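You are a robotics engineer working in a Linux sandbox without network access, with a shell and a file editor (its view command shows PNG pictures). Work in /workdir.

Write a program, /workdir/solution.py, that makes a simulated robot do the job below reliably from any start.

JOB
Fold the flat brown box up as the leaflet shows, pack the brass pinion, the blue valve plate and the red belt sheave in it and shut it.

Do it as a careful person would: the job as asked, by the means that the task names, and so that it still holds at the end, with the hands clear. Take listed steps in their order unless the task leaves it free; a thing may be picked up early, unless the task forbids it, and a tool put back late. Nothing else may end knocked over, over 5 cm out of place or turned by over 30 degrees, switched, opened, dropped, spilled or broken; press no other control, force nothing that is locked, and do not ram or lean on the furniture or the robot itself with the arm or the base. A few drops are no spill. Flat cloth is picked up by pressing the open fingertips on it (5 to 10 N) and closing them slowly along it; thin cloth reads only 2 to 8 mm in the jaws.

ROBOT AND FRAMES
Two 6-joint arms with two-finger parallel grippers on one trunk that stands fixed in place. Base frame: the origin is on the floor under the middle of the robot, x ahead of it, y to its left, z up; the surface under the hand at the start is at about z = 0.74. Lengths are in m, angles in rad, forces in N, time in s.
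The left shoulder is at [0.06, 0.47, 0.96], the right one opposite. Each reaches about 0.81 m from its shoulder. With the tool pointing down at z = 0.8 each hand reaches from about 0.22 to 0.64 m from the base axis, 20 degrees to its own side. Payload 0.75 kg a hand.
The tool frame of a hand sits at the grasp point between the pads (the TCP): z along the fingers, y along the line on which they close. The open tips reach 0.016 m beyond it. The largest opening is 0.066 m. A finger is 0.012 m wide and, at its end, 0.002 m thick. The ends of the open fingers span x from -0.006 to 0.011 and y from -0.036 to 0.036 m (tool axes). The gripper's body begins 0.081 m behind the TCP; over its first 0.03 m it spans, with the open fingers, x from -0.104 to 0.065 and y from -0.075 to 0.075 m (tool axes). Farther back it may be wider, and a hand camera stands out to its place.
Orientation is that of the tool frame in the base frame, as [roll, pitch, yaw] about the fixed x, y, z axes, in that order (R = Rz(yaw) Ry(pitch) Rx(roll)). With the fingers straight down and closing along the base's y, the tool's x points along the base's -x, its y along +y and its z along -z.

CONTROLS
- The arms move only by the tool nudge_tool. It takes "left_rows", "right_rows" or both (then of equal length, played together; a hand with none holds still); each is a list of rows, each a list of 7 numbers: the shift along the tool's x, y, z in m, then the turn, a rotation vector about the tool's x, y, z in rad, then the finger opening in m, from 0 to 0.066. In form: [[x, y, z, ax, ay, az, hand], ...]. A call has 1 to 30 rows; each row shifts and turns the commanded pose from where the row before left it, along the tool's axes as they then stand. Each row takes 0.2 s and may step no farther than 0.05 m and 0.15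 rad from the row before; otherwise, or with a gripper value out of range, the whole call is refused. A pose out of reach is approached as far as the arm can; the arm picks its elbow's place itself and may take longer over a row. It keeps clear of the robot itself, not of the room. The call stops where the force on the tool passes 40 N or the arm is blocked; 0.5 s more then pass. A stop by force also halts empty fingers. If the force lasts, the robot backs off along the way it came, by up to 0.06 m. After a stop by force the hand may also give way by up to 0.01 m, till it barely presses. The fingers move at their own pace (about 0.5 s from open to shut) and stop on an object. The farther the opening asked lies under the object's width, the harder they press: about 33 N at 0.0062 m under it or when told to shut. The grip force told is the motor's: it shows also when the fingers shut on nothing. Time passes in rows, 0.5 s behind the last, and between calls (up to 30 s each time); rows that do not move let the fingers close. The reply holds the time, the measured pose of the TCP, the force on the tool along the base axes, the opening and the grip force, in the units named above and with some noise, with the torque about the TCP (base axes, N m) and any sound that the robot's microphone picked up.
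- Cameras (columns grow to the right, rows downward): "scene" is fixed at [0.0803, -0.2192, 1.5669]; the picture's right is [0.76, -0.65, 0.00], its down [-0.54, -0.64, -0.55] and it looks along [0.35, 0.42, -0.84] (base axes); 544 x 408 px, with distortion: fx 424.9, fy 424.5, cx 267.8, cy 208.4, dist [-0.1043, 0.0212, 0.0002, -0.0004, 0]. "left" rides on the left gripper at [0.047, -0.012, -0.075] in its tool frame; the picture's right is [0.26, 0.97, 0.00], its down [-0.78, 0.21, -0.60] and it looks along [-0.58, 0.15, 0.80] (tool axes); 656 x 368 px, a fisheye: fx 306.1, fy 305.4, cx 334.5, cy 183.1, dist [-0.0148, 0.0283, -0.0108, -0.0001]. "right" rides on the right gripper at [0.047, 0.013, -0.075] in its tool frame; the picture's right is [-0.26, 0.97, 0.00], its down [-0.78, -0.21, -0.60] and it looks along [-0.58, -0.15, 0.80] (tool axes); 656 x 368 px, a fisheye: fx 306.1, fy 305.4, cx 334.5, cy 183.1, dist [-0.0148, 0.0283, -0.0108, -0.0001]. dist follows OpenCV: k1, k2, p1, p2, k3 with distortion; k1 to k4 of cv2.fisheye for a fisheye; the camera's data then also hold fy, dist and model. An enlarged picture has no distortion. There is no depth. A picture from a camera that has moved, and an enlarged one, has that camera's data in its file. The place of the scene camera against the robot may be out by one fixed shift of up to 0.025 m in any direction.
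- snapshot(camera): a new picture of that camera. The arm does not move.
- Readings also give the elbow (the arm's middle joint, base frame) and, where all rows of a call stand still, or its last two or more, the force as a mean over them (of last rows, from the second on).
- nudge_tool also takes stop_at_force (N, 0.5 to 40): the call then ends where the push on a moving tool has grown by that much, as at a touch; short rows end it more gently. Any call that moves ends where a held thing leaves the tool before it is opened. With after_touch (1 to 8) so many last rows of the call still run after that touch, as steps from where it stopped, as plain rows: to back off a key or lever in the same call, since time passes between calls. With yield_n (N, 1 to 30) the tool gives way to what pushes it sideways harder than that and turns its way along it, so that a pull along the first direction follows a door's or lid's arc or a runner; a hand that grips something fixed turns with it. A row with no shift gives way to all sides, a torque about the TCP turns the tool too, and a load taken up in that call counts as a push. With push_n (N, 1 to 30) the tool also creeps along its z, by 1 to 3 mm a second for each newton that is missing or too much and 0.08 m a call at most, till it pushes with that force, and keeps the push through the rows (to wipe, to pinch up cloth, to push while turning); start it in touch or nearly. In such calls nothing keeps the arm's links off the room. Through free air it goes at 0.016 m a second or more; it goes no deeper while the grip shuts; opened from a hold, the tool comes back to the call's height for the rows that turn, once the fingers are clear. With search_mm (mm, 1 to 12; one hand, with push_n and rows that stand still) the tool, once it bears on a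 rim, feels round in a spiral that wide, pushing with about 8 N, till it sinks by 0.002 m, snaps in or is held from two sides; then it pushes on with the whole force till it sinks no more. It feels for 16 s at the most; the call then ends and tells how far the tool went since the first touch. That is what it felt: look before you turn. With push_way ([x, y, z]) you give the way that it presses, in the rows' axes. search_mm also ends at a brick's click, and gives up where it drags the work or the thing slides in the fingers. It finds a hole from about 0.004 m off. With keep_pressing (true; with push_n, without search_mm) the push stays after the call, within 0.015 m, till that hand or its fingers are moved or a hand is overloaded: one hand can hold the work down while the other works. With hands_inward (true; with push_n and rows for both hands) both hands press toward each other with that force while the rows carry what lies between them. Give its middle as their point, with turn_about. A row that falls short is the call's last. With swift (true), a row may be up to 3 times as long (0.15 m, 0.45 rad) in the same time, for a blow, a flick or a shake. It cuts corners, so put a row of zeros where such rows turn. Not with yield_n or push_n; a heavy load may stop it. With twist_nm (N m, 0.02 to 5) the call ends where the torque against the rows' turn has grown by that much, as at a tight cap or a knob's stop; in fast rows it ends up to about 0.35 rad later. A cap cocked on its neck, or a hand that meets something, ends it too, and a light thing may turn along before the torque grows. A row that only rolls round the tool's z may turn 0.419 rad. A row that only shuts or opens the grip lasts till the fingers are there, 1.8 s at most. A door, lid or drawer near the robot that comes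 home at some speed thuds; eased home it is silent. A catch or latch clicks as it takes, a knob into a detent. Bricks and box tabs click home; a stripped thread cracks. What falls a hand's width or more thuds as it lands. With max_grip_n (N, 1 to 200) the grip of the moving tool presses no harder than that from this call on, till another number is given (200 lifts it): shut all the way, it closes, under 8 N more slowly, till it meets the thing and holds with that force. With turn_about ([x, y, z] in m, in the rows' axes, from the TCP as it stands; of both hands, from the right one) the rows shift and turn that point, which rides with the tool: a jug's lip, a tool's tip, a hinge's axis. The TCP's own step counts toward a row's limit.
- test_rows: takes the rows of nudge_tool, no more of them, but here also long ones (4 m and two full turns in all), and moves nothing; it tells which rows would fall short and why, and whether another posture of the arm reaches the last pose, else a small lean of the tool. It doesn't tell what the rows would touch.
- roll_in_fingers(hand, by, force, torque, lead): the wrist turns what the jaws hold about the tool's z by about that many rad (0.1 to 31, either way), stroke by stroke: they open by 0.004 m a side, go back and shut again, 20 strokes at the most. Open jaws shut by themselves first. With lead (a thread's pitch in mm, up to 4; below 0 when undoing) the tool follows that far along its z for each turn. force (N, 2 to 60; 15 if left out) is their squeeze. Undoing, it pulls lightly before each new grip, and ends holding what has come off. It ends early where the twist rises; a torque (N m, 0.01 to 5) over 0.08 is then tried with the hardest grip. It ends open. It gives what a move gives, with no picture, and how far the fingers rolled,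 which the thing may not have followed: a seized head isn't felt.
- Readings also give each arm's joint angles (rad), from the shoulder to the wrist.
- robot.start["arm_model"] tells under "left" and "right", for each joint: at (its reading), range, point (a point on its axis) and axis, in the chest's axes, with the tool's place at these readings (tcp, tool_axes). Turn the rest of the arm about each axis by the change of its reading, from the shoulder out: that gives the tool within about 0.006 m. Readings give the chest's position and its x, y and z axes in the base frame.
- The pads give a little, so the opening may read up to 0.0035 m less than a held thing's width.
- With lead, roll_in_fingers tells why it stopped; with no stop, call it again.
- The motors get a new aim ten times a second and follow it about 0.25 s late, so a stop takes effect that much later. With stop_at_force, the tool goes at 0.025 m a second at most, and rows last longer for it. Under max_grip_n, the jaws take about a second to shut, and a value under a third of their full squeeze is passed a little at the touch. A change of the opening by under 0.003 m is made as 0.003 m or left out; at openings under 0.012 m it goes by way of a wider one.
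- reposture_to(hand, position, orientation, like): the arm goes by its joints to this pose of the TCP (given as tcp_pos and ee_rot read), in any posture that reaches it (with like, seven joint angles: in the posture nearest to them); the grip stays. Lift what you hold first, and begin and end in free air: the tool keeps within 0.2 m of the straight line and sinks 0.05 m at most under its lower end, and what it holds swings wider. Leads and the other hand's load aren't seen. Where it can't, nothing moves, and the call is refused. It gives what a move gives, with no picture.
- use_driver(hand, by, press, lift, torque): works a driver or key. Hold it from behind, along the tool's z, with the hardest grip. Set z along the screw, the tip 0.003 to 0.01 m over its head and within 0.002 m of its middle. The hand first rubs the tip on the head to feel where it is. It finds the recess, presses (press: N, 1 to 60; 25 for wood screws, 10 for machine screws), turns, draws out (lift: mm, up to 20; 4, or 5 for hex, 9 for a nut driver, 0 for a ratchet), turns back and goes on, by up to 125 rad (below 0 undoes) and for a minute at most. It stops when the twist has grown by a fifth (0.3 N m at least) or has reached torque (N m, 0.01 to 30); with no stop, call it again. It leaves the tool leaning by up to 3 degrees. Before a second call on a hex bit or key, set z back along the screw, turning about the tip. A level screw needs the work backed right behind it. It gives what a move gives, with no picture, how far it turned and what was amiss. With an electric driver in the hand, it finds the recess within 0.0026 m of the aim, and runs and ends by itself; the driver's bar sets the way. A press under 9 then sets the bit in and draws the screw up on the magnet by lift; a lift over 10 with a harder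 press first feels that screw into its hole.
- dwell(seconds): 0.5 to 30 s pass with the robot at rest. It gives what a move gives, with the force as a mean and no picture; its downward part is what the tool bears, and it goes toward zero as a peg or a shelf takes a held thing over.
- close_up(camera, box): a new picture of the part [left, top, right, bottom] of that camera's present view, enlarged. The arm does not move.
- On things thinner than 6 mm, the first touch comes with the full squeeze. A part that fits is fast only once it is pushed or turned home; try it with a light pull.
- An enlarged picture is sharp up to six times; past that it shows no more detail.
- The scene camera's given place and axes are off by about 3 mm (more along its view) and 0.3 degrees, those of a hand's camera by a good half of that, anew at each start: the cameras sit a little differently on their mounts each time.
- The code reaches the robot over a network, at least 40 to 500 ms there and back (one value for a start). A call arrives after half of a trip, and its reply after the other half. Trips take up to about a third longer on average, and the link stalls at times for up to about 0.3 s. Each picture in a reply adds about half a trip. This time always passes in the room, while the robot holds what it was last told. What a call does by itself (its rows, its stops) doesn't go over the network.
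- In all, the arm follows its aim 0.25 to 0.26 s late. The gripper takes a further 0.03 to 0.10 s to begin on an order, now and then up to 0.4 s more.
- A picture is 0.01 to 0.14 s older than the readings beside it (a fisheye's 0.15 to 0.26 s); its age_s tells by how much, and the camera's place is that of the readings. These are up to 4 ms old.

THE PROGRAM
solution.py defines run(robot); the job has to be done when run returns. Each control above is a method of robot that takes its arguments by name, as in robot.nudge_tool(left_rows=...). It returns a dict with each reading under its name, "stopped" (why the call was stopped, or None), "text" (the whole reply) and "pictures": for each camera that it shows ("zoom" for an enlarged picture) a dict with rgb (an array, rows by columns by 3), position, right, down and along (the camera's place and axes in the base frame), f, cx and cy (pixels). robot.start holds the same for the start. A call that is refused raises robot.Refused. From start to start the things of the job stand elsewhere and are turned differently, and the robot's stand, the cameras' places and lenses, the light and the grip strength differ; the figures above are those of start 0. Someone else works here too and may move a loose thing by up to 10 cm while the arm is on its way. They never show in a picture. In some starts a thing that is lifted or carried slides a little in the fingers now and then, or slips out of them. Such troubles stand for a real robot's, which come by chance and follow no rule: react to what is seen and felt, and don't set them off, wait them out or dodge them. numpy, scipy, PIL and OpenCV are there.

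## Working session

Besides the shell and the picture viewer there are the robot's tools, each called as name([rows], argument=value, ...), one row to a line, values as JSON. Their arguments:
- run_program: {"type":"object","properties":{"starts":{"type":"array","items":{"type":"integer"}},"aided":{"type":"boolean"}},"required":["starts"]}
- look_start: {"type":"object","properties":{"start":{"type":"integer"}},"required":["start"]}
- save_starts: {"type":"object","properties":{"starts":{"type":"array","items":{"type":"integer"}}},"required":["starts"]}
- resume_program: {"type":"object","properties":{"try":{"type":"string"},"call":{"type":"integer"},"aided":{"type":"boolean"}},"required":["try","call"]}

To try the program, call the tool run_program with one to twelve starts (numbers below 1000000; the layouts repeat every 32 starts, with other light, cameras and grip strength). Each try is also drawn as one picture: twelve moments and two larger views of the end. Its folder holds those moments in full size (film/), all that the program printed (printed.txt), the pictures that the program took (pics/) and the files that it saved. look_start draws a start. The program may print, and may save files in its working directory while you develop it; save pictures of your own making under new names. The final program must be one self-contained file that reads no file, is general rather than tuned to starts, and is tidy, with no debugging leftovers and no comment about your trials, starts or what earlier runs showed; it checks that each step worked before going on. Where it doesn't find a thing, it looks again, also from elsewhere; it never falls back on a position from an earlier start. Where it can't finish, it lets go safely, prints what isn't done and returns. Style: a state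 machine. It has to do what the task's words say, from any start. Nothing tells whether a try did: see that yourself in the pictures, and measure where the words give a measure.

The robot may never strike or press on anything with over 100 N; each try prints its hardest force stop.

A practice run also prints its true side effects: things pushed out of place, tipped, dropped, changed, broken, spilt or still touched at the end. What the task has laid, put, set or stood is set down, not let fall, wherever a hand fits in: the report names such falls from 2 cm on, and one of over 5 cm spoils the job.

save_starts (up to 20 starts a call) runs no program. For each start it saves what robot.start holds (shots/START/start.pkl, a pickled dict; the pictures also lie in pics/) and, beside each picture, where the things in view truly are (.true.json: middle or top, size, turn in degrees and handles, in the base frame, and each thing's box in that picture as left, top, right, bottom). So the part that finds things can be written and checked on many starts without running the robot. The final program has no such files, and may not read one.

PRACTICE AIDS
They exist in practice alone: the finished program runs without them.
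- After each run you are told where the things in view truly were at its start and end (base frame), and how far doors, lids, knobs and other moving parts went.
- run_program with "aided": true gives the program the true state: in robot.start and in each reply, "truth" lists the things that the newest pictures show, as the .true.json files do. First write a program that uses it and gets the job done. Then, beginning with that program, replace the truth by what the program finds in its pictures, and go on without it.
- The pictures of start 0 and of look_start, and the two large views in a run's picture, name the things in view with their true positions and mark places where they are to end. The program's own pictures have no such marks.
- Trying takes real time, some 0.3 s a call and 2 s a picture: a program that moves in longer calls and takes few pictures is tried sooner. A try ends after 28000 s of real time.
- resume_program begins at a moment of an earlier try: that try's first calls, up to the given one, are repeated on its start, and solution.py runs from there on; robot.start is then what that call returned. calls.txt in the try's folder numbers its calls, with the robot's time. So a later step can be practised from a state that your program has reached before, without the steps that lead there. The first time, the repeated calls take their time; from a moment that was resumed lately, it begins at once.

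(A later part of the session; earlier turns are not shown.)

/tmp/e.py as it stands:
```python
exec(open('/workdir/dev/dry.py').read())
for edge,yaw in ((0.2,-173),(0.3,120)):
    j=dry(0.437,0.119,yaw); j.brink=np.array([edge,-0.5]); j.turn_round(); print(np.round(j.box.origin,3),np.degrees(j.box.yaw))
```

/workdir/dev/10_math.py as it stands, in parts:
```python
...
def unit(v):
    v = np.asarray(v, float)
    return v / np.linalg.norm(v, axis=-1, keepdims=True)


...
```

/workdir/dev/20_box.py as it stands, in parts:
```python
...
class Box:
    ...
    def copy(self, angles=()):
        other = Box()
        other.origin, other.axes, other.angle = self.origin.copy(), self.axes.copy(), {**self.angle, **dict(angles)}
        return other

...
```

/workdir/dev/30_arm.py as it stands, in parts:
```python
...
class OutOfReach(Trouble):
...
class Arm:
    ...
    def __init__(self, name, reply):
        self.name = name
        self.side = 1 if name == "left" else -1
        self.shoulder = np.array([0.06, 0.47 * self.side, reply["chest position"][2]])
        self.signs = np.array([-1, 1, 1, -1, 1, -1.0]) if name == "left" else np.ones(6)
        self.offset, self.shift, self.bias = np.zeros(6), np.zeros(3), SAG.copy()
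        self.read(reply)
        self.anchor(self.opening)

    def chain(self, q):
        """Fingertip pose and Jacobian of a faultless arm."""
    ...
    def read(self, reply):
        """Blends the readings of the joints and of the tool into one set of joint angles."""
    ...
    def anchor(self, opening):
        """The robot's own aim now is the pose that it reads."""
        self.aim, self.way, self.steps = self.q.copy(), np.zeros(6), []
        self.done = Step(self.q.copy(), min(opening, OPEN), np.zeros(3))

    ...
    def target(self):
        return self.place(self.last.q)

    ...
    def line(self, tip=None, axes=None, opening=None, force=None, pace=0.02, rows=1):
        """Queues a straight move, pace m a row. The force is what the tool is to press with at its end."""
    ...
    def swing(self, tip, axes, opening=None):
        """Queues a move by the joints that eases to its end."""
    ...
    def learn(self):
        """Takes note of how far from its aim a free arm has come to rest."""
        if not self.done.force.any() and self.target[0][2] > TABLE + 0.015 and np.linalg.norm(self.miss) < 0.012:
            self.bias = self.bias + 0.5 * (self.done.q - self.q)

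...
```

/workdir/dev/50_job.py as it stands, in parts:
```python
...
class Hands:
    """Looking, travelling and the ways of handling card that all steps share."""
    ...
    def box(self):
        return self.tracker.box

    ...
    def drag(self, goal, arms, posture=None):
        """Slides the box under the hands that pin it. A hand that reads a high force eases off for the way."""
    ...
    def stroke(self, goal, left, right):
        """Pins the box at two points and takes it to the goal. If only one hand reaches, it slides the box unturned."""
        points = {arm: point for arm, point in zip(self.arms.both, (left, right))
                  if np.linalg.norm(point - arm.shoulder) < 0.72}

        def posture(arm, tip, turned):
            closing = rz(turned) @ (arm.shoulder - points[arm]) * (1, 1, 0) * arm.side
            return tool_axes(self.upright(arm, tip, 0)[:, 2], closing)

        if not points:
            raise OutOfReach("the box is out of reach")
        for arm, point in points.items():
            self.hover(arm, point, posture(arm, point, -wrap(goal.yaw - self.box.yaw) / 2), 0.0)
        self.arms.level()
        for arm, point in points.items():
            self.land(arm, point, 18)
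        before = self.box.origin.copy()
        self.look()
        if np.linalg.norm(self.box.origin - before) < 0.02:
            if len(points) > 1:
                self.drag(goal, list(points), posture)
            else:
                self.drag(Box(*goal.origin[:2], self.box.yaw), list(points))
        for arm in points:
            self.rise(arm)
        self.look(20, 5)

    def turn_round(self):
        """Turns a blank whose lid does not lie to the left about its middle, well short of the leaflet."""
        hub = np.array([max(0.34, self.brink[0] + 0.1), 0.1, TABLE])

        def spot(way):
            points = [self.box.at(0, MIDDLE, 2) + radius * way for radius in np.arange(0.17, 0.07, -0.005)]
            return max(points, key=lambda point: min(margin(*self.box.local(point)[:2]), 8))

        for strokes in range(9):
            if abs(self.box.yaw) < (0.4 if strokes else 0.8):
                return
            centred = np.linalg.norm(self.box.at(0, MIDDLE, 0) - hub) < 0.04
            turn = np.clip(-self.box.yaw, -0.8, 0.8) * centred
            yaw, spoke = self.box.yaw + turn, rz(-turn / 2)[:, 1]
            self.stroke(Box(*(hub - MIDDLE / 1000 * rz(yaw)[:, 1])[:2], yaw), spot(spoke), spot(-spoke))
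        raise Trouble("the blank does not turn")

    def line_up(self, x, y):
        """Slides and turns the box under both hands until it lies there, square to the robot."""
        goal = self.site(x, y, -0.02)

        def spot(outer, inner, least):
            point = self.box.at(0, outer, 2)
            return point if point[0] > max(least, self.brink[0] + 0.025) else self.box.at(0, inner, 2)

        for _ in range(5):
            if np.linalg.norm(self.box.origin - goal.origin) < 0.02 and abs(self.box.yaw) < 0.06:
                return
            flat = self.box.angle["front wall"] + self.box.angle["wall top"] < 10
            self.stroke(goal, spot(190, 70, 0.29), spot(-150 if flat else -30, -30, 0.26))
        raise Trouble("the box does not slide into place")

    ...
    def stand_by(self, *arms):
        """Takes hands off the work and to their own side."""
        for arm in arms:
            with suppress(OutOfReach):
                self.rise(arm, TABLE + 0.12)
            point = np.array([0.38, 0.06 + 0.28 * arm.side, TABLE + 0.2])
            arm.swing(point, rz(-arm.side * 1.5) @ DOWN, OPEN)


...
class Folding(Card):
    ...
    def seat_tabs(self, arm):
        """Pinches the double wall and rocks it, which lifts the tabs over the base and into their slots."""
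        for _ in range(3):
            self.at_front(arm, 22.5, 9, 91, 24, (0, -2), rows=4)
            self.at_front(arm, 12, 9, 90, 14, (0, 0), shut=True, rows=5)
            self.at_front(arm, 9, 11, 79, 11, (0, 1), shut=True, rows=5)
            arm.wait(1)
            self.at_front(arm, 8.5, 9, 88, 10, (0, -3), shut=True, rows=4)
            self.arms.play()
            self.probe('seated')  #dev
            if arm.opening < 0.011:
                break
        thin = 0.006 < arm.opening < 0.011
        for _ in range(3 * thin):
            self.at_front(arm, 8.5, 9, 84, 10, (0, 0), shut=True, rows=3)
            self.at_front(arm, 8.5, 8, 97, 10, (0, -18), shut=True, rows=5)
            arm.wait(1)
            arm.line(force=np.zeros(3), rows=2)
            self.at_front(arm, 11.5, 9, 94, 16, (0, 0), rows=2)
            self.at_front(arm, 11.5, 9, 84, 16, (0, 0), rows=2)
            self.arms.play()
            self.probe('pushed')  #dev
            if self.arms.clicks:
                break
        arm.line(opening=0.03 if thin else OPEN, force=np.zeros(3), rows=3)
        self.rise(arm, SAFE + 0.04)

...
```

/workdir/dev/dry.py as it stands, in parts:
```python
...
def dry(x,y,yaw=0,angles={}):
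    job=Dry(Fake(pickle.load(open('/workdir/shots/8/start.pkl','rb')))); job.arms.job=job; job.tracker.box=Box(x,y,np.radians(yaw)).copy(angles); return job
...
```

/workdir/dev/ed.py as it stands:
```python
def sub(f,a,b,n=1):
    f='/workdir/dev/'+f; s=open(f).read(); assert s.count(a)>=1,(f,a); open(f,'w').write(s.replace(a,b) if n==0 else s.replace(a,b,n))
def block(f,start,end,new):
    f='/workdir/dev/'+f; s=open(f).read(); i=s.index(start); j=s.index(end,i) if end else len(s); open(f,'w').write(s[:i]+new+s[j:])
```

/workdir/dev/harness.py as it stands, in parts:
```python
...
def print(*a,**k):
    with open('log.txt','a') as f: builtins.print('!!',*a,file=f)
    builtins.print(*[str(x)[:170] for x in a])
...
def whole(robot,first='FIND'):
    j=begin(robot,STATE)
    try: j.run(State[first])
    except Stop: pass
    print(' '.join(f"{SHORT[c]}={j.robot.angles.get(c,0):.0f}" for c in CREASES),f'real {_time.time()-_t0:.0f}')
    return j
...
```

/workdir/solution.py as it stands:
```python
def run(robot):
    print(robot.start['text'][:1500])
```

```bash
cd /workdir && cat > /tmp/ed1.py <<'E'
exec(open('dev/ed.py').read())
sub('30_arm.py','''        self.read(reply)
        self.anchor(self.opening)
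''','''        self.read(reply)
        self.anchor(self.opening)
        self.adrift = False
''')
sub('30_arm.py','''        """The robot's own aim now is the pose that it reads."""
        self.aim, self.way, self.steps = self.q.copy(), np.zeros(6), []
''','''        """Takes the pose that the arm reads for the robot's own aim, until a rest in free air tells better."""
        self.aim, self.way, self.steps, self.adrift = self.q.copy(), np.zeros(6), [], True
''')
sub('30_arm.py','''        if not self.done.force.any() and self.target[0][2] > TABLE + 0.015 and np.linalg.norm(self.miss) < 0.012:
            self.bias''','''        if self.done.force.any() or self.target[0][2] < TABLE + 0.015:
            return
        if self.adrift:
            self.aim, self.adrift = self.aim + self.q - self.done.q, False
        elif np.linalg.norm(self.miss) < 0.012:
            self.bias''')
sub('30_arm.py','''        self.signs = np''','''        self.home = np.array([0.38, 0.06 + 0.28 * self.side, TABLE + 0.2])
        self.signs = np''')
sub('50_job.py','''            point = np.array([0.38, 0.06 + 0.28 * arm.side, TABLE + 0.2])
            arm.swing(point, rz''','''            arm.swing(arm.home, rz''')
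sub('80_job.py','''        for _ in range(3):
            with suppress(Trouble, self.robot.Refused):
                for arm in self.arms.both:
                    arm.steps = []
                    arm.line(opening=arm.opening + 0.014 * (arm.opening > 0.002), force=np.zeros(3), rows=4)
''','''        for escape in (0, 0.015, 0.03, 0.03):
            with suppress(Trouble, self.robot.Refused):
                for arm in self.arms.both:
                    arm.steps = []
                    tip, opening = arm.target[0], arm.opening + 0.014 * (arm.opening > 0.002)
                    arm.line(tip + escape * unit(arm.home - tip), opening=opening, pace=0.04)
                    arm.line(force=np.zeros(3), rows=3)
''')
sub('50_job.py','''        def spot(way):
            points''','''        def spot(side, turn):
            way = side * rz(-turn / 2 - 0.2 * side)[:, 1]
            points''')
sub('50_job.py','''            yaw, spoke = self.box.yaw + turn, rz(-turn / 2)[:, 1]
            self.stroke(Box(*(hub - MIDDLE / 1000 * rz(yaw)[:, 1])[:2], yaw), spot(spoke), spot(-spoke))''','''            yaw = self.box.yaw + turn
            self.stroke(Box(*(hub - MIDDLE / 1000 * rz(yaw)[:, 1])[:2], yaw), spot(1, turn), spot(-1, turn))''')
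sub('50_job.py','''        def spot(outer, inner, least):
            point = self.box.at(0, outer, 2)
            return point if point[0] > max(least, self.brink[0] + 0.025) else self.box.at(0, inner, 2)
''','''        def spot(*places):
            points = [self.box.at(u, v, 2) for v in places for u in (0, 50)]
            return max(points, key=lambda point: min(point[0], max(0.295, self.brink[0] + 0.025)))
''')
sub('50_job.py','''            self.stroke(goal, spot(190, 70, 0.29), spot(-150 if flat else -30, -30, 0.26))''','''            self.stroke(goal, spot(190, 100), spot(-150, -100, -30) if flat else spot(-30))''')
E
python3 /tmp/ed1.py; python3 /tmp/e.py | cut -c1-230 | grep -v "n=  6" | grep -oE "^\S+ |gap=\S+|x \S+|q5 \S+" | paste - - - - - - ; cat > /tmp/t.py <<'E'
exec(open('/workdir/dev/dry.py').read())
for x,y,yaw in ((0.387,0.083,-37),(0.33,0.1,-44),(0.33,0.3,44),(0.52,0.3,-40),(0.5,0.0,40),(0.28,0.1,0),(0.4,0.42,0)):
    print(x,y,yaw); j=dry(x,y,yaw); j.brink=np.array([0.2,-0.5]); j.line_up(0.385,0.09)
E
python3 /tmp/t.py | grep -v "n=  6" | sed -E 's/body \S+ \S+//g; s/ +/ /g'
```

```text
stroke/turn_round 	gap=128@2	q5 0.92	x 0.40..0.56	q5 1.14	x 0.40..0.57
drag/stroke 	gap=198@5	q5 0.65	x 0.29..0.56	q5 0.99	x 0.30..0.57
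stroke/turn_round 	gap=186@4	q5 0.80	x 0.34..0.54	q5 0.88	x 0.23..0.41
drag/stroke 	gap=186@9	q5 0.53	x 0.23..0.54	q5 0.88	x 0.23..0.55
stroke/turn_round 	gap=101@9	q5 0.80	x 0.29..0.52	q5 1.00	x 0.24..0.44
drag/stroke 	gap=101@0	q5 0.60	x 0.24..0.52	q5 1.00	x 0.24..0.52
stroke/turn_round 	gap=92@2	q5 0.80	x 0.29..0.54	q5 0.97	x 0.24..0.42
drag/stroke 	gap=138@6	q5 0.55	x 0.23..0.54	q5 0.97	x 0.24..0.53
stroke/turn_round 	gap=133@1	q5 0.76	x 0.30..0.53	q5 0.90	x 0.24..0.42
drag/stroke 	gap=187@9	q5 0.55	x 0.24..0.53	q5 0.90	x 0.24..0.54
[0.34 	stroke/turn_round 	gap=74@5	q5 0.67	x 0.28..0.44	q5 0.92
x 0.37..0.56	drag/stroke 	gap=109@11	q5 0.67	x 0.28..0.59	q5 0.92
x 0.29..0.56	stroke/turn_round 	gap=96@2	q5 0.72	x 0.30..0.51	q5 0.86
x 0.36..0.59	drag/stroke 	gap=130@11	q5 0.72	x 0.30..0.58	q5 0.86
x 0.29..0.59	stroke/turn_round 	gap=142@0	q5 0.68	x 0.31..0.49	q5 0.98
x 0.34..0.57	drag/stroke 	gap=195@8	q5 0.68	x 0.31..0.57	q5 0.98
x 0.31..0.57	[0.4 				
0.387 0.083 -37
stroke/line_up n= 18 gap=112@2 l: q3 1.18 q5 0.96 dq 0.07 x 0.43..0.60 q456 [ 0. 1. -1.3] | r: q3 1.40 q5 0.94 dq 0.17 x 0.22..0.39 q456 [0. 0.9 1.9]
drag/stroke n= 15 gap=197@12 l: q3 1.39 q5 0.66 dq 0.06 x 0.31..0.60 q456 [ 0. 0.7 -1.9] | r: q3 1.26 q5 0.94 dq 0.07 x 0.22..0.50 q456 [0. 1. 1.1]
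0.33 0.1 -44
stroke/line_up n= 17 gap=102@2 l: q3 1.21 q5 0.86 dq 0.09 x 0.39..0.57 q456 [ 0. 0.9 -1.2] | r: q3 1.24 q5 1.02 dq 0.18 x 0.22..0.39 q456 [0. 1. 1.9]
drag/stroke n= 16 gap=146@3 l: q3 1.58 q5 0.66 dq 0.07 x 0.31..0.57 q456 [ 0. 0.7 -1.9] | r: q3 1.02 q5 0.97 dq 0.08 x 0.22..0.54 q456 [0. 1. 1.]
0.33 0.3 44
stroke/line_up n= 24 gap=167@0 l: q3 1.25 q5 0.38 dq 0.10 x 0.22..0.37 q456 [ 0. 0.4 -2. ] | r: q3 1.52 q5 1.37 dq 0.00 x 9.00..0.00 q456 [-0. 1.4 0.7]
drag/stroke n= 23 gap=286@20 l: q3 1.91 q5 0.38 dq 0.04 x 0.22..0.43 q456 [ 0. 0.7 -2.5] | r: q3 1.52 q5 1.37 dq 0.00 x 9.00..0.00 q456 [-0. 1.4 0.7]
stroke/line_up n= 17 gap=106@12 l: q3 1.87 q5 0.70 dq 0.10 x 0.24..0.40 q456 [ 0. 0.7 -2. ] | r: q3 1.00 q5 0.80 dq 0.09 x 0.40..0.58 q456 [0. 0.8 1.2]
drag/stroke n= 14 gap=100@10 l: q3 1.75 q5 0.70 dq 0.09 x 0.24..0.51 q456 [ 0. 0.8 -1. ] | r: q3 1.02 q5 0.80 dq 0.09 x 0.30..0.58 q456 [0. 1. 2.1]
0.52 0.3 -40
stroke/line_up n= 24 gap=159@0 l: q3 0.98 q5 1.02 dq 0.06 x 0.55..0.71 q456 [-0. 1. -1.2] | r: q3 1.52 q5 1.37 dq 0.00 x 9.00..0.00 q456 [-0. 1.4 0.7]
drag/stroke n= 25 gap=331@22 l: q3 1.02 q5 0.78 dq 0.05 x 0.41..0.71 q456 [ 0.1 0.8 -1.7] | r: q3 1.52 q5 1.37 dq 0.00 x 9.00..0.00 q456 [-0. 1.4 0.7]
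stroke/line_up n= 18 gap=195@11 l: q3 1.33 q5 0.98 dq 0.13 x 0.43..0.61 q456 [ 0. 1. -1.2] | r: q3 1.42 q5 0.93 dq 0.15 x 0.25..0.42 q456 [0. 0.9 1.9]
drag/stroke n= 15 gap=195@4 l: q3 1.36 q5 0.66 dq 0.07 x 0.31..0.61 q456 [ 0. 0.7 -1.9] | r: q3 1.03 q5 0.93 dq 0.07 x 0.25..0.55 q456 [0. 1.1 1.1]
0.5 0.0 40
stroke/line_up n= 19 gap=134@1 l: q3 1.20 q5 0.83 dq 0.11 x 0.30..0.46 q456 [ 0. 0.8 -1.9] | r: q3 1.00 q5 0.69 dq 0.09 x 0.49..0.67 q456 [0. 0.7 1.2]
drag/stroke n= 23 gap=190@0 l: q3 1.65 q5 0.66 dq 0.05 x 0.30..0.51 q456 [ 0. 0.7 -0.9] | r: q3 1.02 q5 0.69 dq 0.06 x 0.30..0.67 q456 [0. 1. 2.2]
0.28 0.1 0
stroke/line_up n= 18 gap=116@2 l: q3 1.28 q5 0.54 dq 0.13 x 0.25..0.41 q456 [ 0. 0.5 -1.6] | r: q3 1.37 q5 0.96 dq 0.17 x 0.26..0.44 q456 [0. 1. 1.6]
drag/stroke n= 14 gap=194@7 l: q3 1.78 q5 0.54 dq 0.04 x 0.25..0.52 q456 [ 0. 0.8 -1.4] | r: q3 1.04 q5 0.96 dq 0.04 x 0.26..0.54 q456 [0. 1.1 1.4]
0.4 0.42 0
stroke/line_up n= 26 gap=172@0 l: q3 1.21 q5 0.63 dq 0.08 x 0.32..0.48 q456 [ 0. 0.6 -1.6] | r: q3 1.52 q5 1.37 dq 0.00 x 9.00..0.00 q456 [-0. 1.4 0.7]
drag/stroke n= 32 gap=359@29 l: q3 2.01 q5 0.56 dq 0.03 x 0.30..0.48 q456 [-0. 0.6 -2.5] | r: q3 1.52 q5 1.37 dq 0.00 x 9.00..0.00 q456 [-0. 1.4 0.7]
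```

```bash
cd /workdir && cat > /tmp/ed1.py <<'E'
exec(open('dev/ed.py').read())
sub('50_job.py','''            raise OutOfReach("the box is out of reach")
''','''            raise OutOfReach("the box is out of reach")
        if len(points) == 1:
            goal = Box(*goal.origin[:2], self.box.yaw)
''')
sub('50_job.py','''            if len(points) > 1:
                self.drag(goal, list(points), posture)
            else:
                self.drag(Box(*goal.origin[:2], self.box.yaw), list(points))
''','''            self.drag(goal, list(points), posture)
''')
E
python3 /tmp/ed1.py; python3 /tmp/t.py | grep -v "n=  6" | sed -E 's/body \S+ \S+//g; s/ +/ /g' | grep "9.00"; sed -n '/^PROBE=\[.in.\]; STOP/,$p' runs/110_start6/solution.py > /tmp/forced.txt; wc -l /tmp/forced.txt; dev/mk < /tmp/forced.txt
```

```text
stroke/line_up n= 21 gap=171@0 l: q3 1.27 q5 0.38 dq 0.12 x 0.22..0.38 q456 [ 0. 0.4 -1.6] | r: q3 1.52 q5 1.37 dq 0.00 x 9.00..0.00 q456 [-0. 1.4 0.7]
drag/stroke n= 23 gap=282@20 l: q3 1.90 q5 0.38 dq 0.04 x 0.22..0.43 q456 [ 0. 0.7 -2.1] | r: q3 1.52 q5 1.37 dq 0.00 x 9.00..0.00 q456 [-0. 1.4 0.7]
stroke/line_up n= 24 gap=158@0 l: q3 0.98 q5 1.01 dq 0.06 x 0.55..0.71 q456 [-0. 1. -1.6] | r: q3 1.52 q5 1.37 dq 0.00 x 9.00..0.00 q456 [-0. 1.4 0.7]
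drag/stroke n= 25 gap=335@22 l: q3 1.02 q5 0.97 dq 0.04 x 0.43..0.71 q456 [ 0. 1. -2.] | r: q3 1.52 q5 1.37 dq 0.00 x 9.00..0.00 q456 [-0. 1.4 0.7]
stroke/line_up n= 26 gap=172@0 l: q3 1.21 q5 0.63 dq 0.08 x 0.32..0.48 q456 [ 0. 0.6 -1.6] | r: q3 1.52 q5 1.37 dq 0.00 x 9.00..0.00 q456 [-0. 1.4 0.7]
drag/stroke n= 32 gap=359@29 l: q3 2.01 q5 0.56 dq 0.03 x 0.30..0.48 q456 [ 0. 0.6 -2.5] | r: q3 1.52 q5 1.37 dq 0.00 x 9.00..0.00 q456 [-0. 1.4 0.7]
19 /tmp/forced.txt
```

run_program(starts=[6,10], aided=true)

```text
start 6: the program ran to its end; ended at 217 s after 150 calls; force stops 0; side effects: none; picture: runs/112_start6/film.png
truly, at the start (base frame, m): flat brown box middle [0.382, 0.317, 0.741], turned 2.0 degrees; brass pinion middle [0.418, 0.002, 0.749], turned 59.0 degrees; flat brown box inside top [0.382, 0.319, 0.743], turned 2.0 degrees; blue valve plate middle [0.515, 0.026, 0.749], turned 59.0 degrees; red belt sheave middle [0.465, -0.183, 0.749], turned -172.0 degrees; flat brown box right side middle [0.497, 0.321, 0.741], turned to 0.0 degrees (shut 90.0, open 0.0); flat brown box back wall middle [0.379, 0.417, 0.741], turned to -0.0 degrees (shut 90.0, open 0.0); flat brown box inner wall middle [0.388, 0.167, 0.741], turned to 0.0 degrees (shut 90.0, open 0.0); flat brown box right back ear middle [0.493, 0.42, 0.741], turned to 0.0 degrees (shut 90.0, open 0.0); flat brown box front wall middle [0.386, 0.218, 0.741], turned to -0.0 degrees (shut 90.0, open 0.0); flat brown box right front ear middle [0.5, 0.22, 0.741], turned to -0.0 degrees (shut 90.0, open 0.0); flat brown box wall top middle [0.387, 0.192, 0.741], turned to -0.0 degrees (shut 90.0, open 0.0); flat brown box left side middle [0.268, 0.313, 0.741],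 turned to 0.0 degrees (shut 90.0, open 0.0); flat brown box left back ear middle [0.265, 0.412, 0.741], turned to 0.0 degrees (shut 90.0, open 0.0); flat brown box lid middle [0.376, 0.511, 0.741], turned to 0.0 degrees (shut 90.0, open 0.0); flat brown box left front ear middle [0.272, 0.212, 0.741], turned to -0.0 degrees (shut 90.0, open 0.0)
truly, at the end (base frame, m): flat brown box middle [0.386, 0.08, 0.742], turned 0.0 degrees; brass pinion middle [0.412, -0.236, 0.749], turned 41.0 degrees; flat brown box inside top [0.386, 0.081, 0.743], turned 0.0 degrees; blue valve plate middle [0.312, -0.236, 0.749], turned 43.0 degrees; red belt sheave middle [0.512, -0.233, 0.749], turned 176.0 degrees; flat brown box lid middle [0.386, 0.273, 0.741], turned to 0.0 degrees (shut 90.0, open 0.0); flat brown box inner wall middle [0.385, -0.071, 0.742], turned to 0.1 degrees (shut 90.0, open 0.0); flat brown box wall top middle [0.385, -0.045, 0.742], turned to -0.1 degrees (shut 90.0, open 0.0); flat brown box front wall middle [0.385, -0.02, 0.742], turned to -0.0 degrees (shut 90.0, open 0.0); flat brown box lid flap middle [0.387, 0.363, 0.742], turned to 0.1 degrees (shut 90.0, open 0.0); flat brown box back wall middle [0.386, 0.179, 0.742], turned to -0.0 degrees (shut 90.0, open 0.0); flat brown box right lid wing middle [0.49, 0.276, 0.742], turned to 0.1 degrees (shut 90.0, open 0.0); flat brown box left lid wing middle [0.282, 0.276, 0.742], turned to 0.1 degrees (shut 90.0, open 0.0); flat brown box left front ear middle [0.271, -0.022, 0.742], turned to 0.1 degrees (shut 90.0, open 0.0); flat brown box right front ear middle [0.499, -0.022, 0.742], turned to 0.0 degrees (shut 90.0, open 0.0); flat brown box right back ear middle [0.5, 0.178, 0.742], turned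 to 0.0 degrees (shut 90.0, open 0.0)
truly, parts that move: flat brown box right side turns from 90 (shut) to 0 (open) degrees: 0 at the start, -0.1 to 0 on the way, -0 at the end; flat brown box back wall turns from 90 (shut) to 0 (open) degrees: -0 at the start, -0.1 to -0 on the way, -0 at the end; flat brown box inner wall turns from 90 (shut) to 0 (open) degrees: 0 at the start, 0 to 0.1 on the way, 0.1 at the end; flat brown box right back ear turns from 90 (shut) to 0 (open) degrees: 0 at the start, -0.1 to 0.6 on the way, 0 at the end; flat brown box front wall turns from 90 (shut) to 0 (open) degrees: -0 at the start, -0.1 to -0 on the way, -0 at the end; flat brown box right front ear turns from 90 (shut) to 0 (open) degrees: -0 at the start, -0 to 0.1 on the way, 0 at the end; flat brown box wall top turns from 90 (shut) to 0 (open) degrees: -0 at the start, -0.1 to 0.3 on the way, -0.1 at the end; flat brown box left side turns from 90 (shut) to 0 (open) degrees: 0 at the start, -0.1 to 0 on the way, 0 at the end
fS=-0 nS=0 fFE=0 nFE=0 fBE=0 nBE=0 FW=-0 WT=-0 IW=0 BW=-0 L=0 fW=0 nW=0 FL=0 real 252

start 10: the program ran to its end; ended at 197 s after 117 calls; force stops 0; side effects: none; picture: runs/112_start10/film.png
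truly, at the start (base frame, m): flat brown box middle [0.387, 0.083, 0.741], turned -37.0 degrees; brass pinion middle [0.284, -0.095, 0.749], turned 175.0 degrees; flat brown box inside top [0.388, 0.085, 0.743], turned -37.0 degrees; blue valve plate middle [0.391, -0.317, 0.749], turned -6.0 degrees; red belt sheave middle [0.551, -0.123, 0.749], turned -70.0 degrees; flat brown box front wall middle [0.327, 0.004, 0.741], turned to -0.0 degrees (shut 90.0, open 0.0); flat brown box left side middle [0.295, 0.152, 0.741], turned to 0.0 degrees (shut 90.0, open 0.0); flat brown box wall top middle [0.312, -0.017, 0.741], turned to -0.0 degrees (shut 90.0, open 0.0); flat brown box left front ear middle [0.235, 0.07, 0.741], turned to -0.0 degrees (shut 90.0, open 0.0); flat brown box inner wall middle [0.297, -0.037, 0.741], turned to 0.0 degrees (shut 90.0, open 0.0); flat brown box back wall middle [0.446, 0.163, 0.741], turned to -0.0 degrees (shut 90.0, open 0.0); flat brown box left back ear middle [0.355, 0.231, 0.741], turned to 0.0 degrees (shut 90.0, open 0.0); flat brown box right side middle [0.478, 0.015, 0.741], turned to 0.0 degrees (shut 90.0, open 0.0); flat brown box right front ear middle [0.417, -0.066, 0.741], turned to -0.0 degrees (shut 90.0, open 0.0); flat brown box right back ear middle [0.537, 0.094, 0.741], turned to 0.0 degrees (shut 90.0, open 0.0); flat brown box lid middle [0.503, 0.238, 0.741], turned to 0.0 degrees (shut 90.0, open 0.0)
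truly, at the end (base frame, m): flat brown box middle [0.385, 0.089, 0.742], turned -1.0 degrees; brass pinion middle [0.319, -0.233, 0.749], turned 99.0 degrees; flat brown box inside top [0.385, 0.09, 0.743], turned -1.0 degrees; blue valve plate middle [0.391, -0.317, 0.749], turned -6.0 degrees; red belt sheave middle [0.538, -0.229, 0.749], turned -78.0 degrees; flat brown box lid middle [0.39, 0.282, 0.741], turned to 0.0 degrees (shut 90.0, open 0.0); flat brown box inner wall middle [0.381, -0.062, 0.742], turned to 0.1 degrees (shut 90.0, open 0.0); flat brown box wall top middle [0.381, -0.036, 0.742], turned to -0.1 degrees (shut 90.0, open 0.0); flat brown box front wall middle [0.382, -0.011, 0.742], turned to -0.0 degrees (shut 90.0, open 0.0); flat brown box lid flap middle [0.392, 0.371, 0.742], turned to 0.1 degrees (shut 90.0, open 0.0); flat brown box back wall middle [0.387, 0.188, 0.742], turned to -0.0 degrees (shut 90.0, open 0.0); flat brown box left lid wing middle [0.286, 0.287, 0.742], turned to 0.1 degrees (shut 90.0, open 0.0); flat brown box right lid wing middle [0.494, 0.282, 0.742], turned to 0.1 degrees (shut 90.0, open 0.0); flat brown box right front ear middle [0.496, -0.016, 0.742], turned to 0.1 degrees (shut 90.0, open 0.0); flat brown box left front ear middle [0.268, -0.01, 0.742], turned to 0.4 degrees (shut 90.0, open 0.0); flat brown box left back ear middle [0.273, 0.19, 0.742], turned to 0.0 degrees (shut 90.0, open 0.0)
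truly, parts that move: flat brown box front wall turns from 90 (shut) to 0 (open) degrees: -0 at the start, -0 to 0.4 on the way, -0 at the end; flat brown box left side turns from 90 (shut) to 0 (open) degrees: 0 at the start, -0.1 to 0 on the way, 0 at the end; flat brown box wall top turns from 90 (shut) to 0 (open) degrees: -0 at the start, -0.1 to 0.1 on the way, -0.1 at the end; flat brown box left front ear turns from 90 (shut) to 0 (open) degrees: -0 at the start, -0 to 0.7 on the way, 0.4 at the end; flat brown box inner wall turns from 90 (shut) to 0 (open) degrees: 0 at the start, 0 to 0.1 on the way, 0.1 at the end; flat brown box back wall turns from 90 (shut) to 0 (open) degrees: -0 at the start, -0.1 to 0.1 on the way, -0 at the end; flat brown box left back ear turns from 90 (shut) to 0 (open) degrees: 0 at the start, 0 to 0.6 on the way, 0 at the end; flat brown box right side turns from 90 (shut) to 0 (open) degrees: 0 at the start, 0 to 0.1 on the way, 0 at the end
fS=0 nS=0 fFE=0 nFE=0 fBE=0 nBE=0 FW=-0 WT=-0 IW=0 BW=-0 L=0 fW=0 nW=0 FL=0 real 225
```

```bash
cd /workdir && for d in $(ls -dt runs/* | head -2); do echo $d; awk '/## call.*TURN/{p=1} p' $d/log.txt | grep -oE "@\[.*\]-?[0-9]+|!! Try|drag.*" | uniq | tr '\n' ' '; echo; done
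```

```text
runs/112_start6
@[0.382, 0.317]2 drag l -18 F[ 2.  0. 24.] z0 @[0.358, 0.06]4 drag l -18 F[ 1. -2. 24.] z1 r -18 F[ 3.  3. 20.] z-1 @[0.388, 0.058]45 drag l -18 F[ 1. -2. 26.] z1 r -18 F[ 0.  1. 19.] z-1 @[0.414, 0.093]84 drag l -18 F[-1.  1. 25.] z1 r -18 F[-1.  2. 18.] z-1 @[0.393, 0.136]124 drag l -18 F[-1. -0. 25.] z1 r -18 F[ 2.  3. 18.] z-1 @[0.366, 0.159]162 drag l -18 F[-1.  0. 24.] z1 r -18 F[ 2.  2. 19.] z-1 @[0.397, 0.124]122 drag l -18 F[ 1. -0. 21.] z1 r -18 F[ 5.  7. 16.] z-2 @[0.406, 0.08]82 drag l -18 F[-1.  1. 20.] z1 r -18 F[ 0.  0. 18.] z-2 @[0.385, 0.047]42 drag l -18 F[ 2. -0. 22.] z1 r -18 F[-2. -1. 18.] z-2 @[0.354, 0.03]7 drag l -18 F[ 0. -0. 21.] z1 r -18 F[ 3.  5. 16.] z-2 @[0.386, 0.08]0 
runs/112_start10
@[0.387, 0.083]-37 drag l -18 F[-0.  2. 26.] z1 r -18 F[ 1.  2. 22.] z-2 @[0.31, 0.053]-36 drag l -18 F[ 1.  1. 29.] z3 r -18 F[-1.  1. 21.] z-1 @[0.292, 0.075]-71 drag l -18 F[-1.  4. 29.] z3 r -18 F[ 5.  8. 19.] z-1 @[0.284, 0.118]-109 drag l -18 F[-2.  4. 31.] z3 r -18 F[ 3.  6. 17.] z-1 @[0.319, 0.148]-149 @[0.32, 0.148]-149 drag l -18 F[ 2.  0. 29.] z2 r -18 F[ 2.  4. 18.] z-1 @[0.281, 0.122]-107 drag l -18 F[-0. -0. 27.] z2 r -18 F[ 4.  5. 18.] z-0 @[0.287, 0.086]-71 drag l -18 F[-2.  2. 31.] z2 r -18 F[ 1.  1. 16.] z-1 @[0.32, 0.056]-32 drag l -18 F[-0. -0. 30.] z2 r -18 F[ 1.  1. 15.] z-1 @[0.341, 0.047]-5 drag l -18 F[-2.  2. 34.] z2 r -18 F[-0. -1. 17.] z-1 @[0.385, 0.089]-1 
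```

```bash
cd /workdir && ls runs/112_start10/*TURN*; dev/mk runs/112_start10/state_*_TURN.pkl <<'E'
PROBE=['in']; STOP='NEAR_SIDE'; EVERY=True
def tr(self):
    if not getattr(self,'forced',0):
        self.forced=1
        self.stroke(Box(0.25,0.08,-0.6), self.box.at(0,190,2), self.box.at(0,-100,2))
Hands.turn_round=tr
def run(robot): whole(robot,'TURN')
E
```

```text
runs/112_start10/state_35_TURN.pkl
```

resume_program(try="112_start10", call=35, aided=true)

```text
start 10: the program ran to its end; ended at 168 s after 54 calls; force stops 0; side effects: sb box is still touched; picture: runs/113_start10/film.png
truly, at the start (base frame, m): flat brown box middle [0.387, 0.083, 0.741], turned -37.0 degrees; brass pinion middle [0.284, -0.095, 0.749], turned 175.0 degrees; flat brown box inside top [0.388, 0.085, 0.743], turned -37.0 degrees; blue valve plate middle [0.391, -0.317, 0.749], turned -6.0 degrees; red belt sheave middle [0.551, -0.123, 0.749], turned -70.0 degrees; flat brown box front wall middle [0.327, 0.004, 0.741], turned to -0.0 degrees (shut 90.0, open 0.0); flat brown box left side middle [0.295, 0.152, 0.741], turned to 0.0 degrees (shut 90.0, open 0.0); flat brown box wall top middle [0.312, -0.017, 0.741], turned to -0.0 degrees (shut 90.0, open 0.0); flat brown box left front ear middle [0.235, 0.07, 0.741], turned to -0.0 degrees (shut 90.0, open 0.0); flat brown box inner wall middle [0.297, -0.037, 0.741], turned to 0.0 degrees (shut 90.0, open 0.0); flat brown box back wall middle [0.446, 0.163, 0.741], turned to -0.0 degrees (shut 90.0, open 0.0); flat brown box left back ear middle [0.355, 0.231, 0.741], turned to 0.0 degrees (shut 90.0, open 0.0); flat brown box right side middle [0.478, 0.015, 0.741], turned to 0.0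 degrees (shut 90.0, open 0.0); flat brown box right front ear middle [0.417, -0.066, 0.741], turned to -0.0 degrees (shut 90.0, open 0.0); flat brown box right back ear middle [0.537, 0.094, 0.741], turned to 0.0 degrees (shut 90.0, open 0.0); flat brown box lid middle [0.503, 0.238, 0.741], turned to 0.0 degrees (shut 90.0, open 0.0)
truly, at the end (base frame, m): flat brown box middle [0.38, 0.093, 0.741], turned 0.0 degrees; brass pinion middle [0.319, -0.233, 0.749], turned 99.0 degrees; flat brown box inside top [0.38, 0.095, 0.743], turned 0.0 degrees; blue valve plate middle [0.391, -0.317, 0.749], turned -6.0 degrees; red belt sheave middle [0.538, -0.229, 0.749], turned -78.0 degrees; flat brown box left side middle [0.266, 0.094, 0.742], turned to 0.1 degrees (shut 90.0, open 0.0); flat brown box front wall middle [0.38, -0.006, 0.742], turned to 0.0 degrees (shut 90.0, open 0.0); flat brown box right back ear middle [0.483, 0.19, 0.764], turned to -23.1 degrees (shut 90.0, open 0.0); flat brown box right side middle [0.472, 0.093, 0.764], turned to 88.5 degrees (shut 90.0, open 0.0); flat brown box left front ear middle [0.266, -0.008, 0.742], turned to 0.1 degrees (shut 90.0, open 0.0); flat brown box wall top middle [0.38, -0.032, 0.742], turned to -0.1 degrees (shut 90.0, open 0.0); flat brown box back wall middle [0.381, 0.193, 0.741], turned to 0.0 degrees (shut 90.0, open 0.0); flat brown box inner wall middle [0.379, -0.057, 0.742], turned to 0.1 degrees (shut 90.0, open 0.0); flat brown box left back ear middle [0.267, 0.193, 0.742], turned to 0.0 degrees (shut 90.0, open 0.0); flat brown box right front ear middle [0.483, -0.006, 0.764], turned to -23.0 degrees (shut 90.0, open 0.0); flat brown box lid middle [0.381, 0.287, 0.742], turned to -0.0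 degrees (shut 90.0, open 0.0)
truly, parts that move: flat brown box front wall turns from 90 (shut) to 0 (open) degrees: -0 at the start, -0.1 to -0 on the way, 0 at the end; flat brown box left side turns from 90 (shut) to 0 (open) degrees: 0 at the start, 0 to 0.1 on the way, 0.1 at the end; flat brown box wall top turns from 90 (shut) to 0 (open) degrees: -0 at the start, -0.1 to 0.2 on the way, -0.1 at the end; flat brown box left front ear turns from 90 (shut) to 0 (open) degrees: -0 at the start, -0 to 0.1 on the way, 0.1 at the end; flat brown box inner wall turns from 90 (shut) to 0 (open) degrees: 0 at the start, 0 to 0.1 on the way, 0.1 at the end; flat brown box back wall turns from 90 (shut) to 0 (open) degrees: -0 at the start, -0 to -0 on the way, 0 at the end; flat brown box left back ear turns from 90 (shut) to 0 (open) degrees: 0 at the start, 0 to 0.1 on the way, 0 at the end; flat brown box right side turns from 90 (shut) to 0 (open) degrees: 0 at the start, 0 to 150 on the way, 88.5 at the end
Trying to turn the blank round: a move was cut short: right hand out of reach, approached as far as the arm can: row 9 (row 9: the arm would meet the robot's body; short 
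fS=88 nS=0 fFE=-23 nFE=0 fBE=-23 nBE=0 FW=0 WT=-0 IW=0 BW=0 L=-0 fW=0 nW=0 FL=0 real 160
```

```bash
cd /workdir && cut -c1-170 $(ls -dt runs/* | head -1)/log.txt | head -30
```

```text
## call 35 TURN real 42
   call 36 @=[0.387, 0.083]-37 | l [-1 188  4] e[-1 -2 2] F[-1 1 26] g0.0 | r [ 1 -101  0] e[1 -1 -2] F[1 -4 21] g0.0
look 39 [373, 96, 75] m0.06 t=75 d[1 0]0 @[0.387, 0.083]-37
   drag l -18 F[ 0.  1. 26.] z2 r -18 F[-1. -3. 21.] z-2
   call 40 @=[0.315, 0.081]-35 | l [-66 140  4] e[50 34 2] F[10 4 12] g0.0 | r [-55 -149  1] e[49 35 -1] F[4 9 14] g0.0
!! Trying to turn the blank round: a move was cut short: right hand out of reach, approached as far as the arm can: row 9 (row 9: the arm would meet the robot's body; sho
   call 41 @=[0.307, 0.079]-36 | l [-168 193 189] e[-7 -9 -10] F[8 0 -1] g66.0 | r [157 -254 184] e[-18 -7 -16] F[0 9 0] g65.7
look 44 [255, 303, 346] m0.26 t=86 d[ 2 -1]0 @[0.307, 0.079]-36
## call 44 TURN real 65
## call 44 PLACE real 65
   call 45  | l [-1 186  4] e[-1 -4 2] F[2 0 29] g0.0 | r [51 -29  1] e[1 1 -1] F[1 -4 20] g0.0
look 48 [315, 97, 64] m0.11 t=95 d[ 1 -1]0 @[0.307, 0.079]-36
   drag l -18 F[ 2. -1. 28.] z2 r -18 F[-2. -4. 20.] z-1
   call 49 @=[0.363, 0.104]-13 | l [-53 219  4] e[-1 7 2] F[-5 3 28] g0.0 | r [101 57  2] e[-13 -2  0] F[-4 -3 28] g0.0
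   call 50  | l [5 182 81] e[0 -2 1] F[0 0 -4] g0.0 | r [57 -36 74] e[2 0 -6] F[0 1 -4] g0.0
look 53 [416, 107, 166] m0.07 t=103 d[ 1 -3]-0 @[0.364, 0.104]-13
   call 54  | l [-1 189  4] e[-1 -1 2] F[-2 1 27] g0.0 | r [-1 -152  1] e[-1 -2 -1] F[2 5 20] g0.0
look 57 [388, 101, 46] m0.10 t=109 d[ 1 -2]-0 @[0.364, 0.104]-13
   drag l -18 F[-1.  2. 27.] z2 r -18 F[ 3.  5. 20.] z-1
   call 58 @=[0.381, 0.094]-4 | l [-17 177  3] e[0 -1 2] F[0 2 30] g0.0 | r [47 -157  1] e[-8 -1 -1] F[-4 -3 22] g0.0
   call 59  | l [4 187 79] e[0 -2 -1] F[1 1 -5] g0.0 | r [ 6 -153  80] e[2 -2 0] F[0 0 -4] g0.0
look 62 [390, 98, 85] m0.03 t=116 d[ 1 -2]0 @[0.381, 0.094]-4
   call 63  | l [-1 191  4] e[-1 1 2] F[-2 2 28] g0.0 | r [-2 -150  1] e[-2 0 -1] F[4 3 18] g0.0
look 66 [393, 98, 50] m0.09 t=122 d[ 0 -1]0 @[0.381, 0.094]-4
   drag l -18 F[-2.  2. 28.] z2 r -18 F[ 4.  2. 18.] z-1
   call 67  | l [-3 189  4] e[1 2 2] F[-2 5 24] g0.0 | r [ 4 -152  2] e[-7 1 -1] F[0 4 21] g0.0
   call 68  | l [3 187 80] e[0 -1 0] F[0 0 -4] g0.0 | r [ 4 -151  79] e[1 1 -1] F[0 1 -4] g0.0
look 71 [388, 104, 94] m0.02 t=128 d[ 1 -3]-0 @[0.383, 0.093]-2
## call 71 FAR_SIDE real 117
   call 72 @=[0.383, 0.092]-2 | l [112  5 74] e[0 0 -6] F[-12  8  1] g66.0 | r [-43 -21  4] e[-3 -1 -1] F[7 11 23] g0.0
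```

```bash
cd /workdir && dev/final; wc -l solution.py; awk 'length>122{print FILENAME": "FNR": "length}' solution.py; python3 -m pyflakes solution.py 2>/dev/null; grep -nE "probe|note\(|#dev|truth|open\(" solution.py; tail -5 solution.py; mkdir -p dev/old/c13 && cp dev/[1-8]*.py dev/old/c13/ && cp solution.py dev/old/c13/solution_final.py
```

```text
1845 solution.py
python3.13: No module named pyflakes
1845 solution.py
solution.py: 464: 124
solution.py: 1281: 124
solution.py: 1694: 125
319:        probes = [self.chain(first.q + (q - first.q) * share) for share in np.linspace(0, 1, 9)]
321:                               for a, b in zip(probes, probes[1:])))
        print("Not done: " + ", ".join(left) if left else "The box is folded, packed and shut.")


def run(robot):
    Job(robot).run()
```

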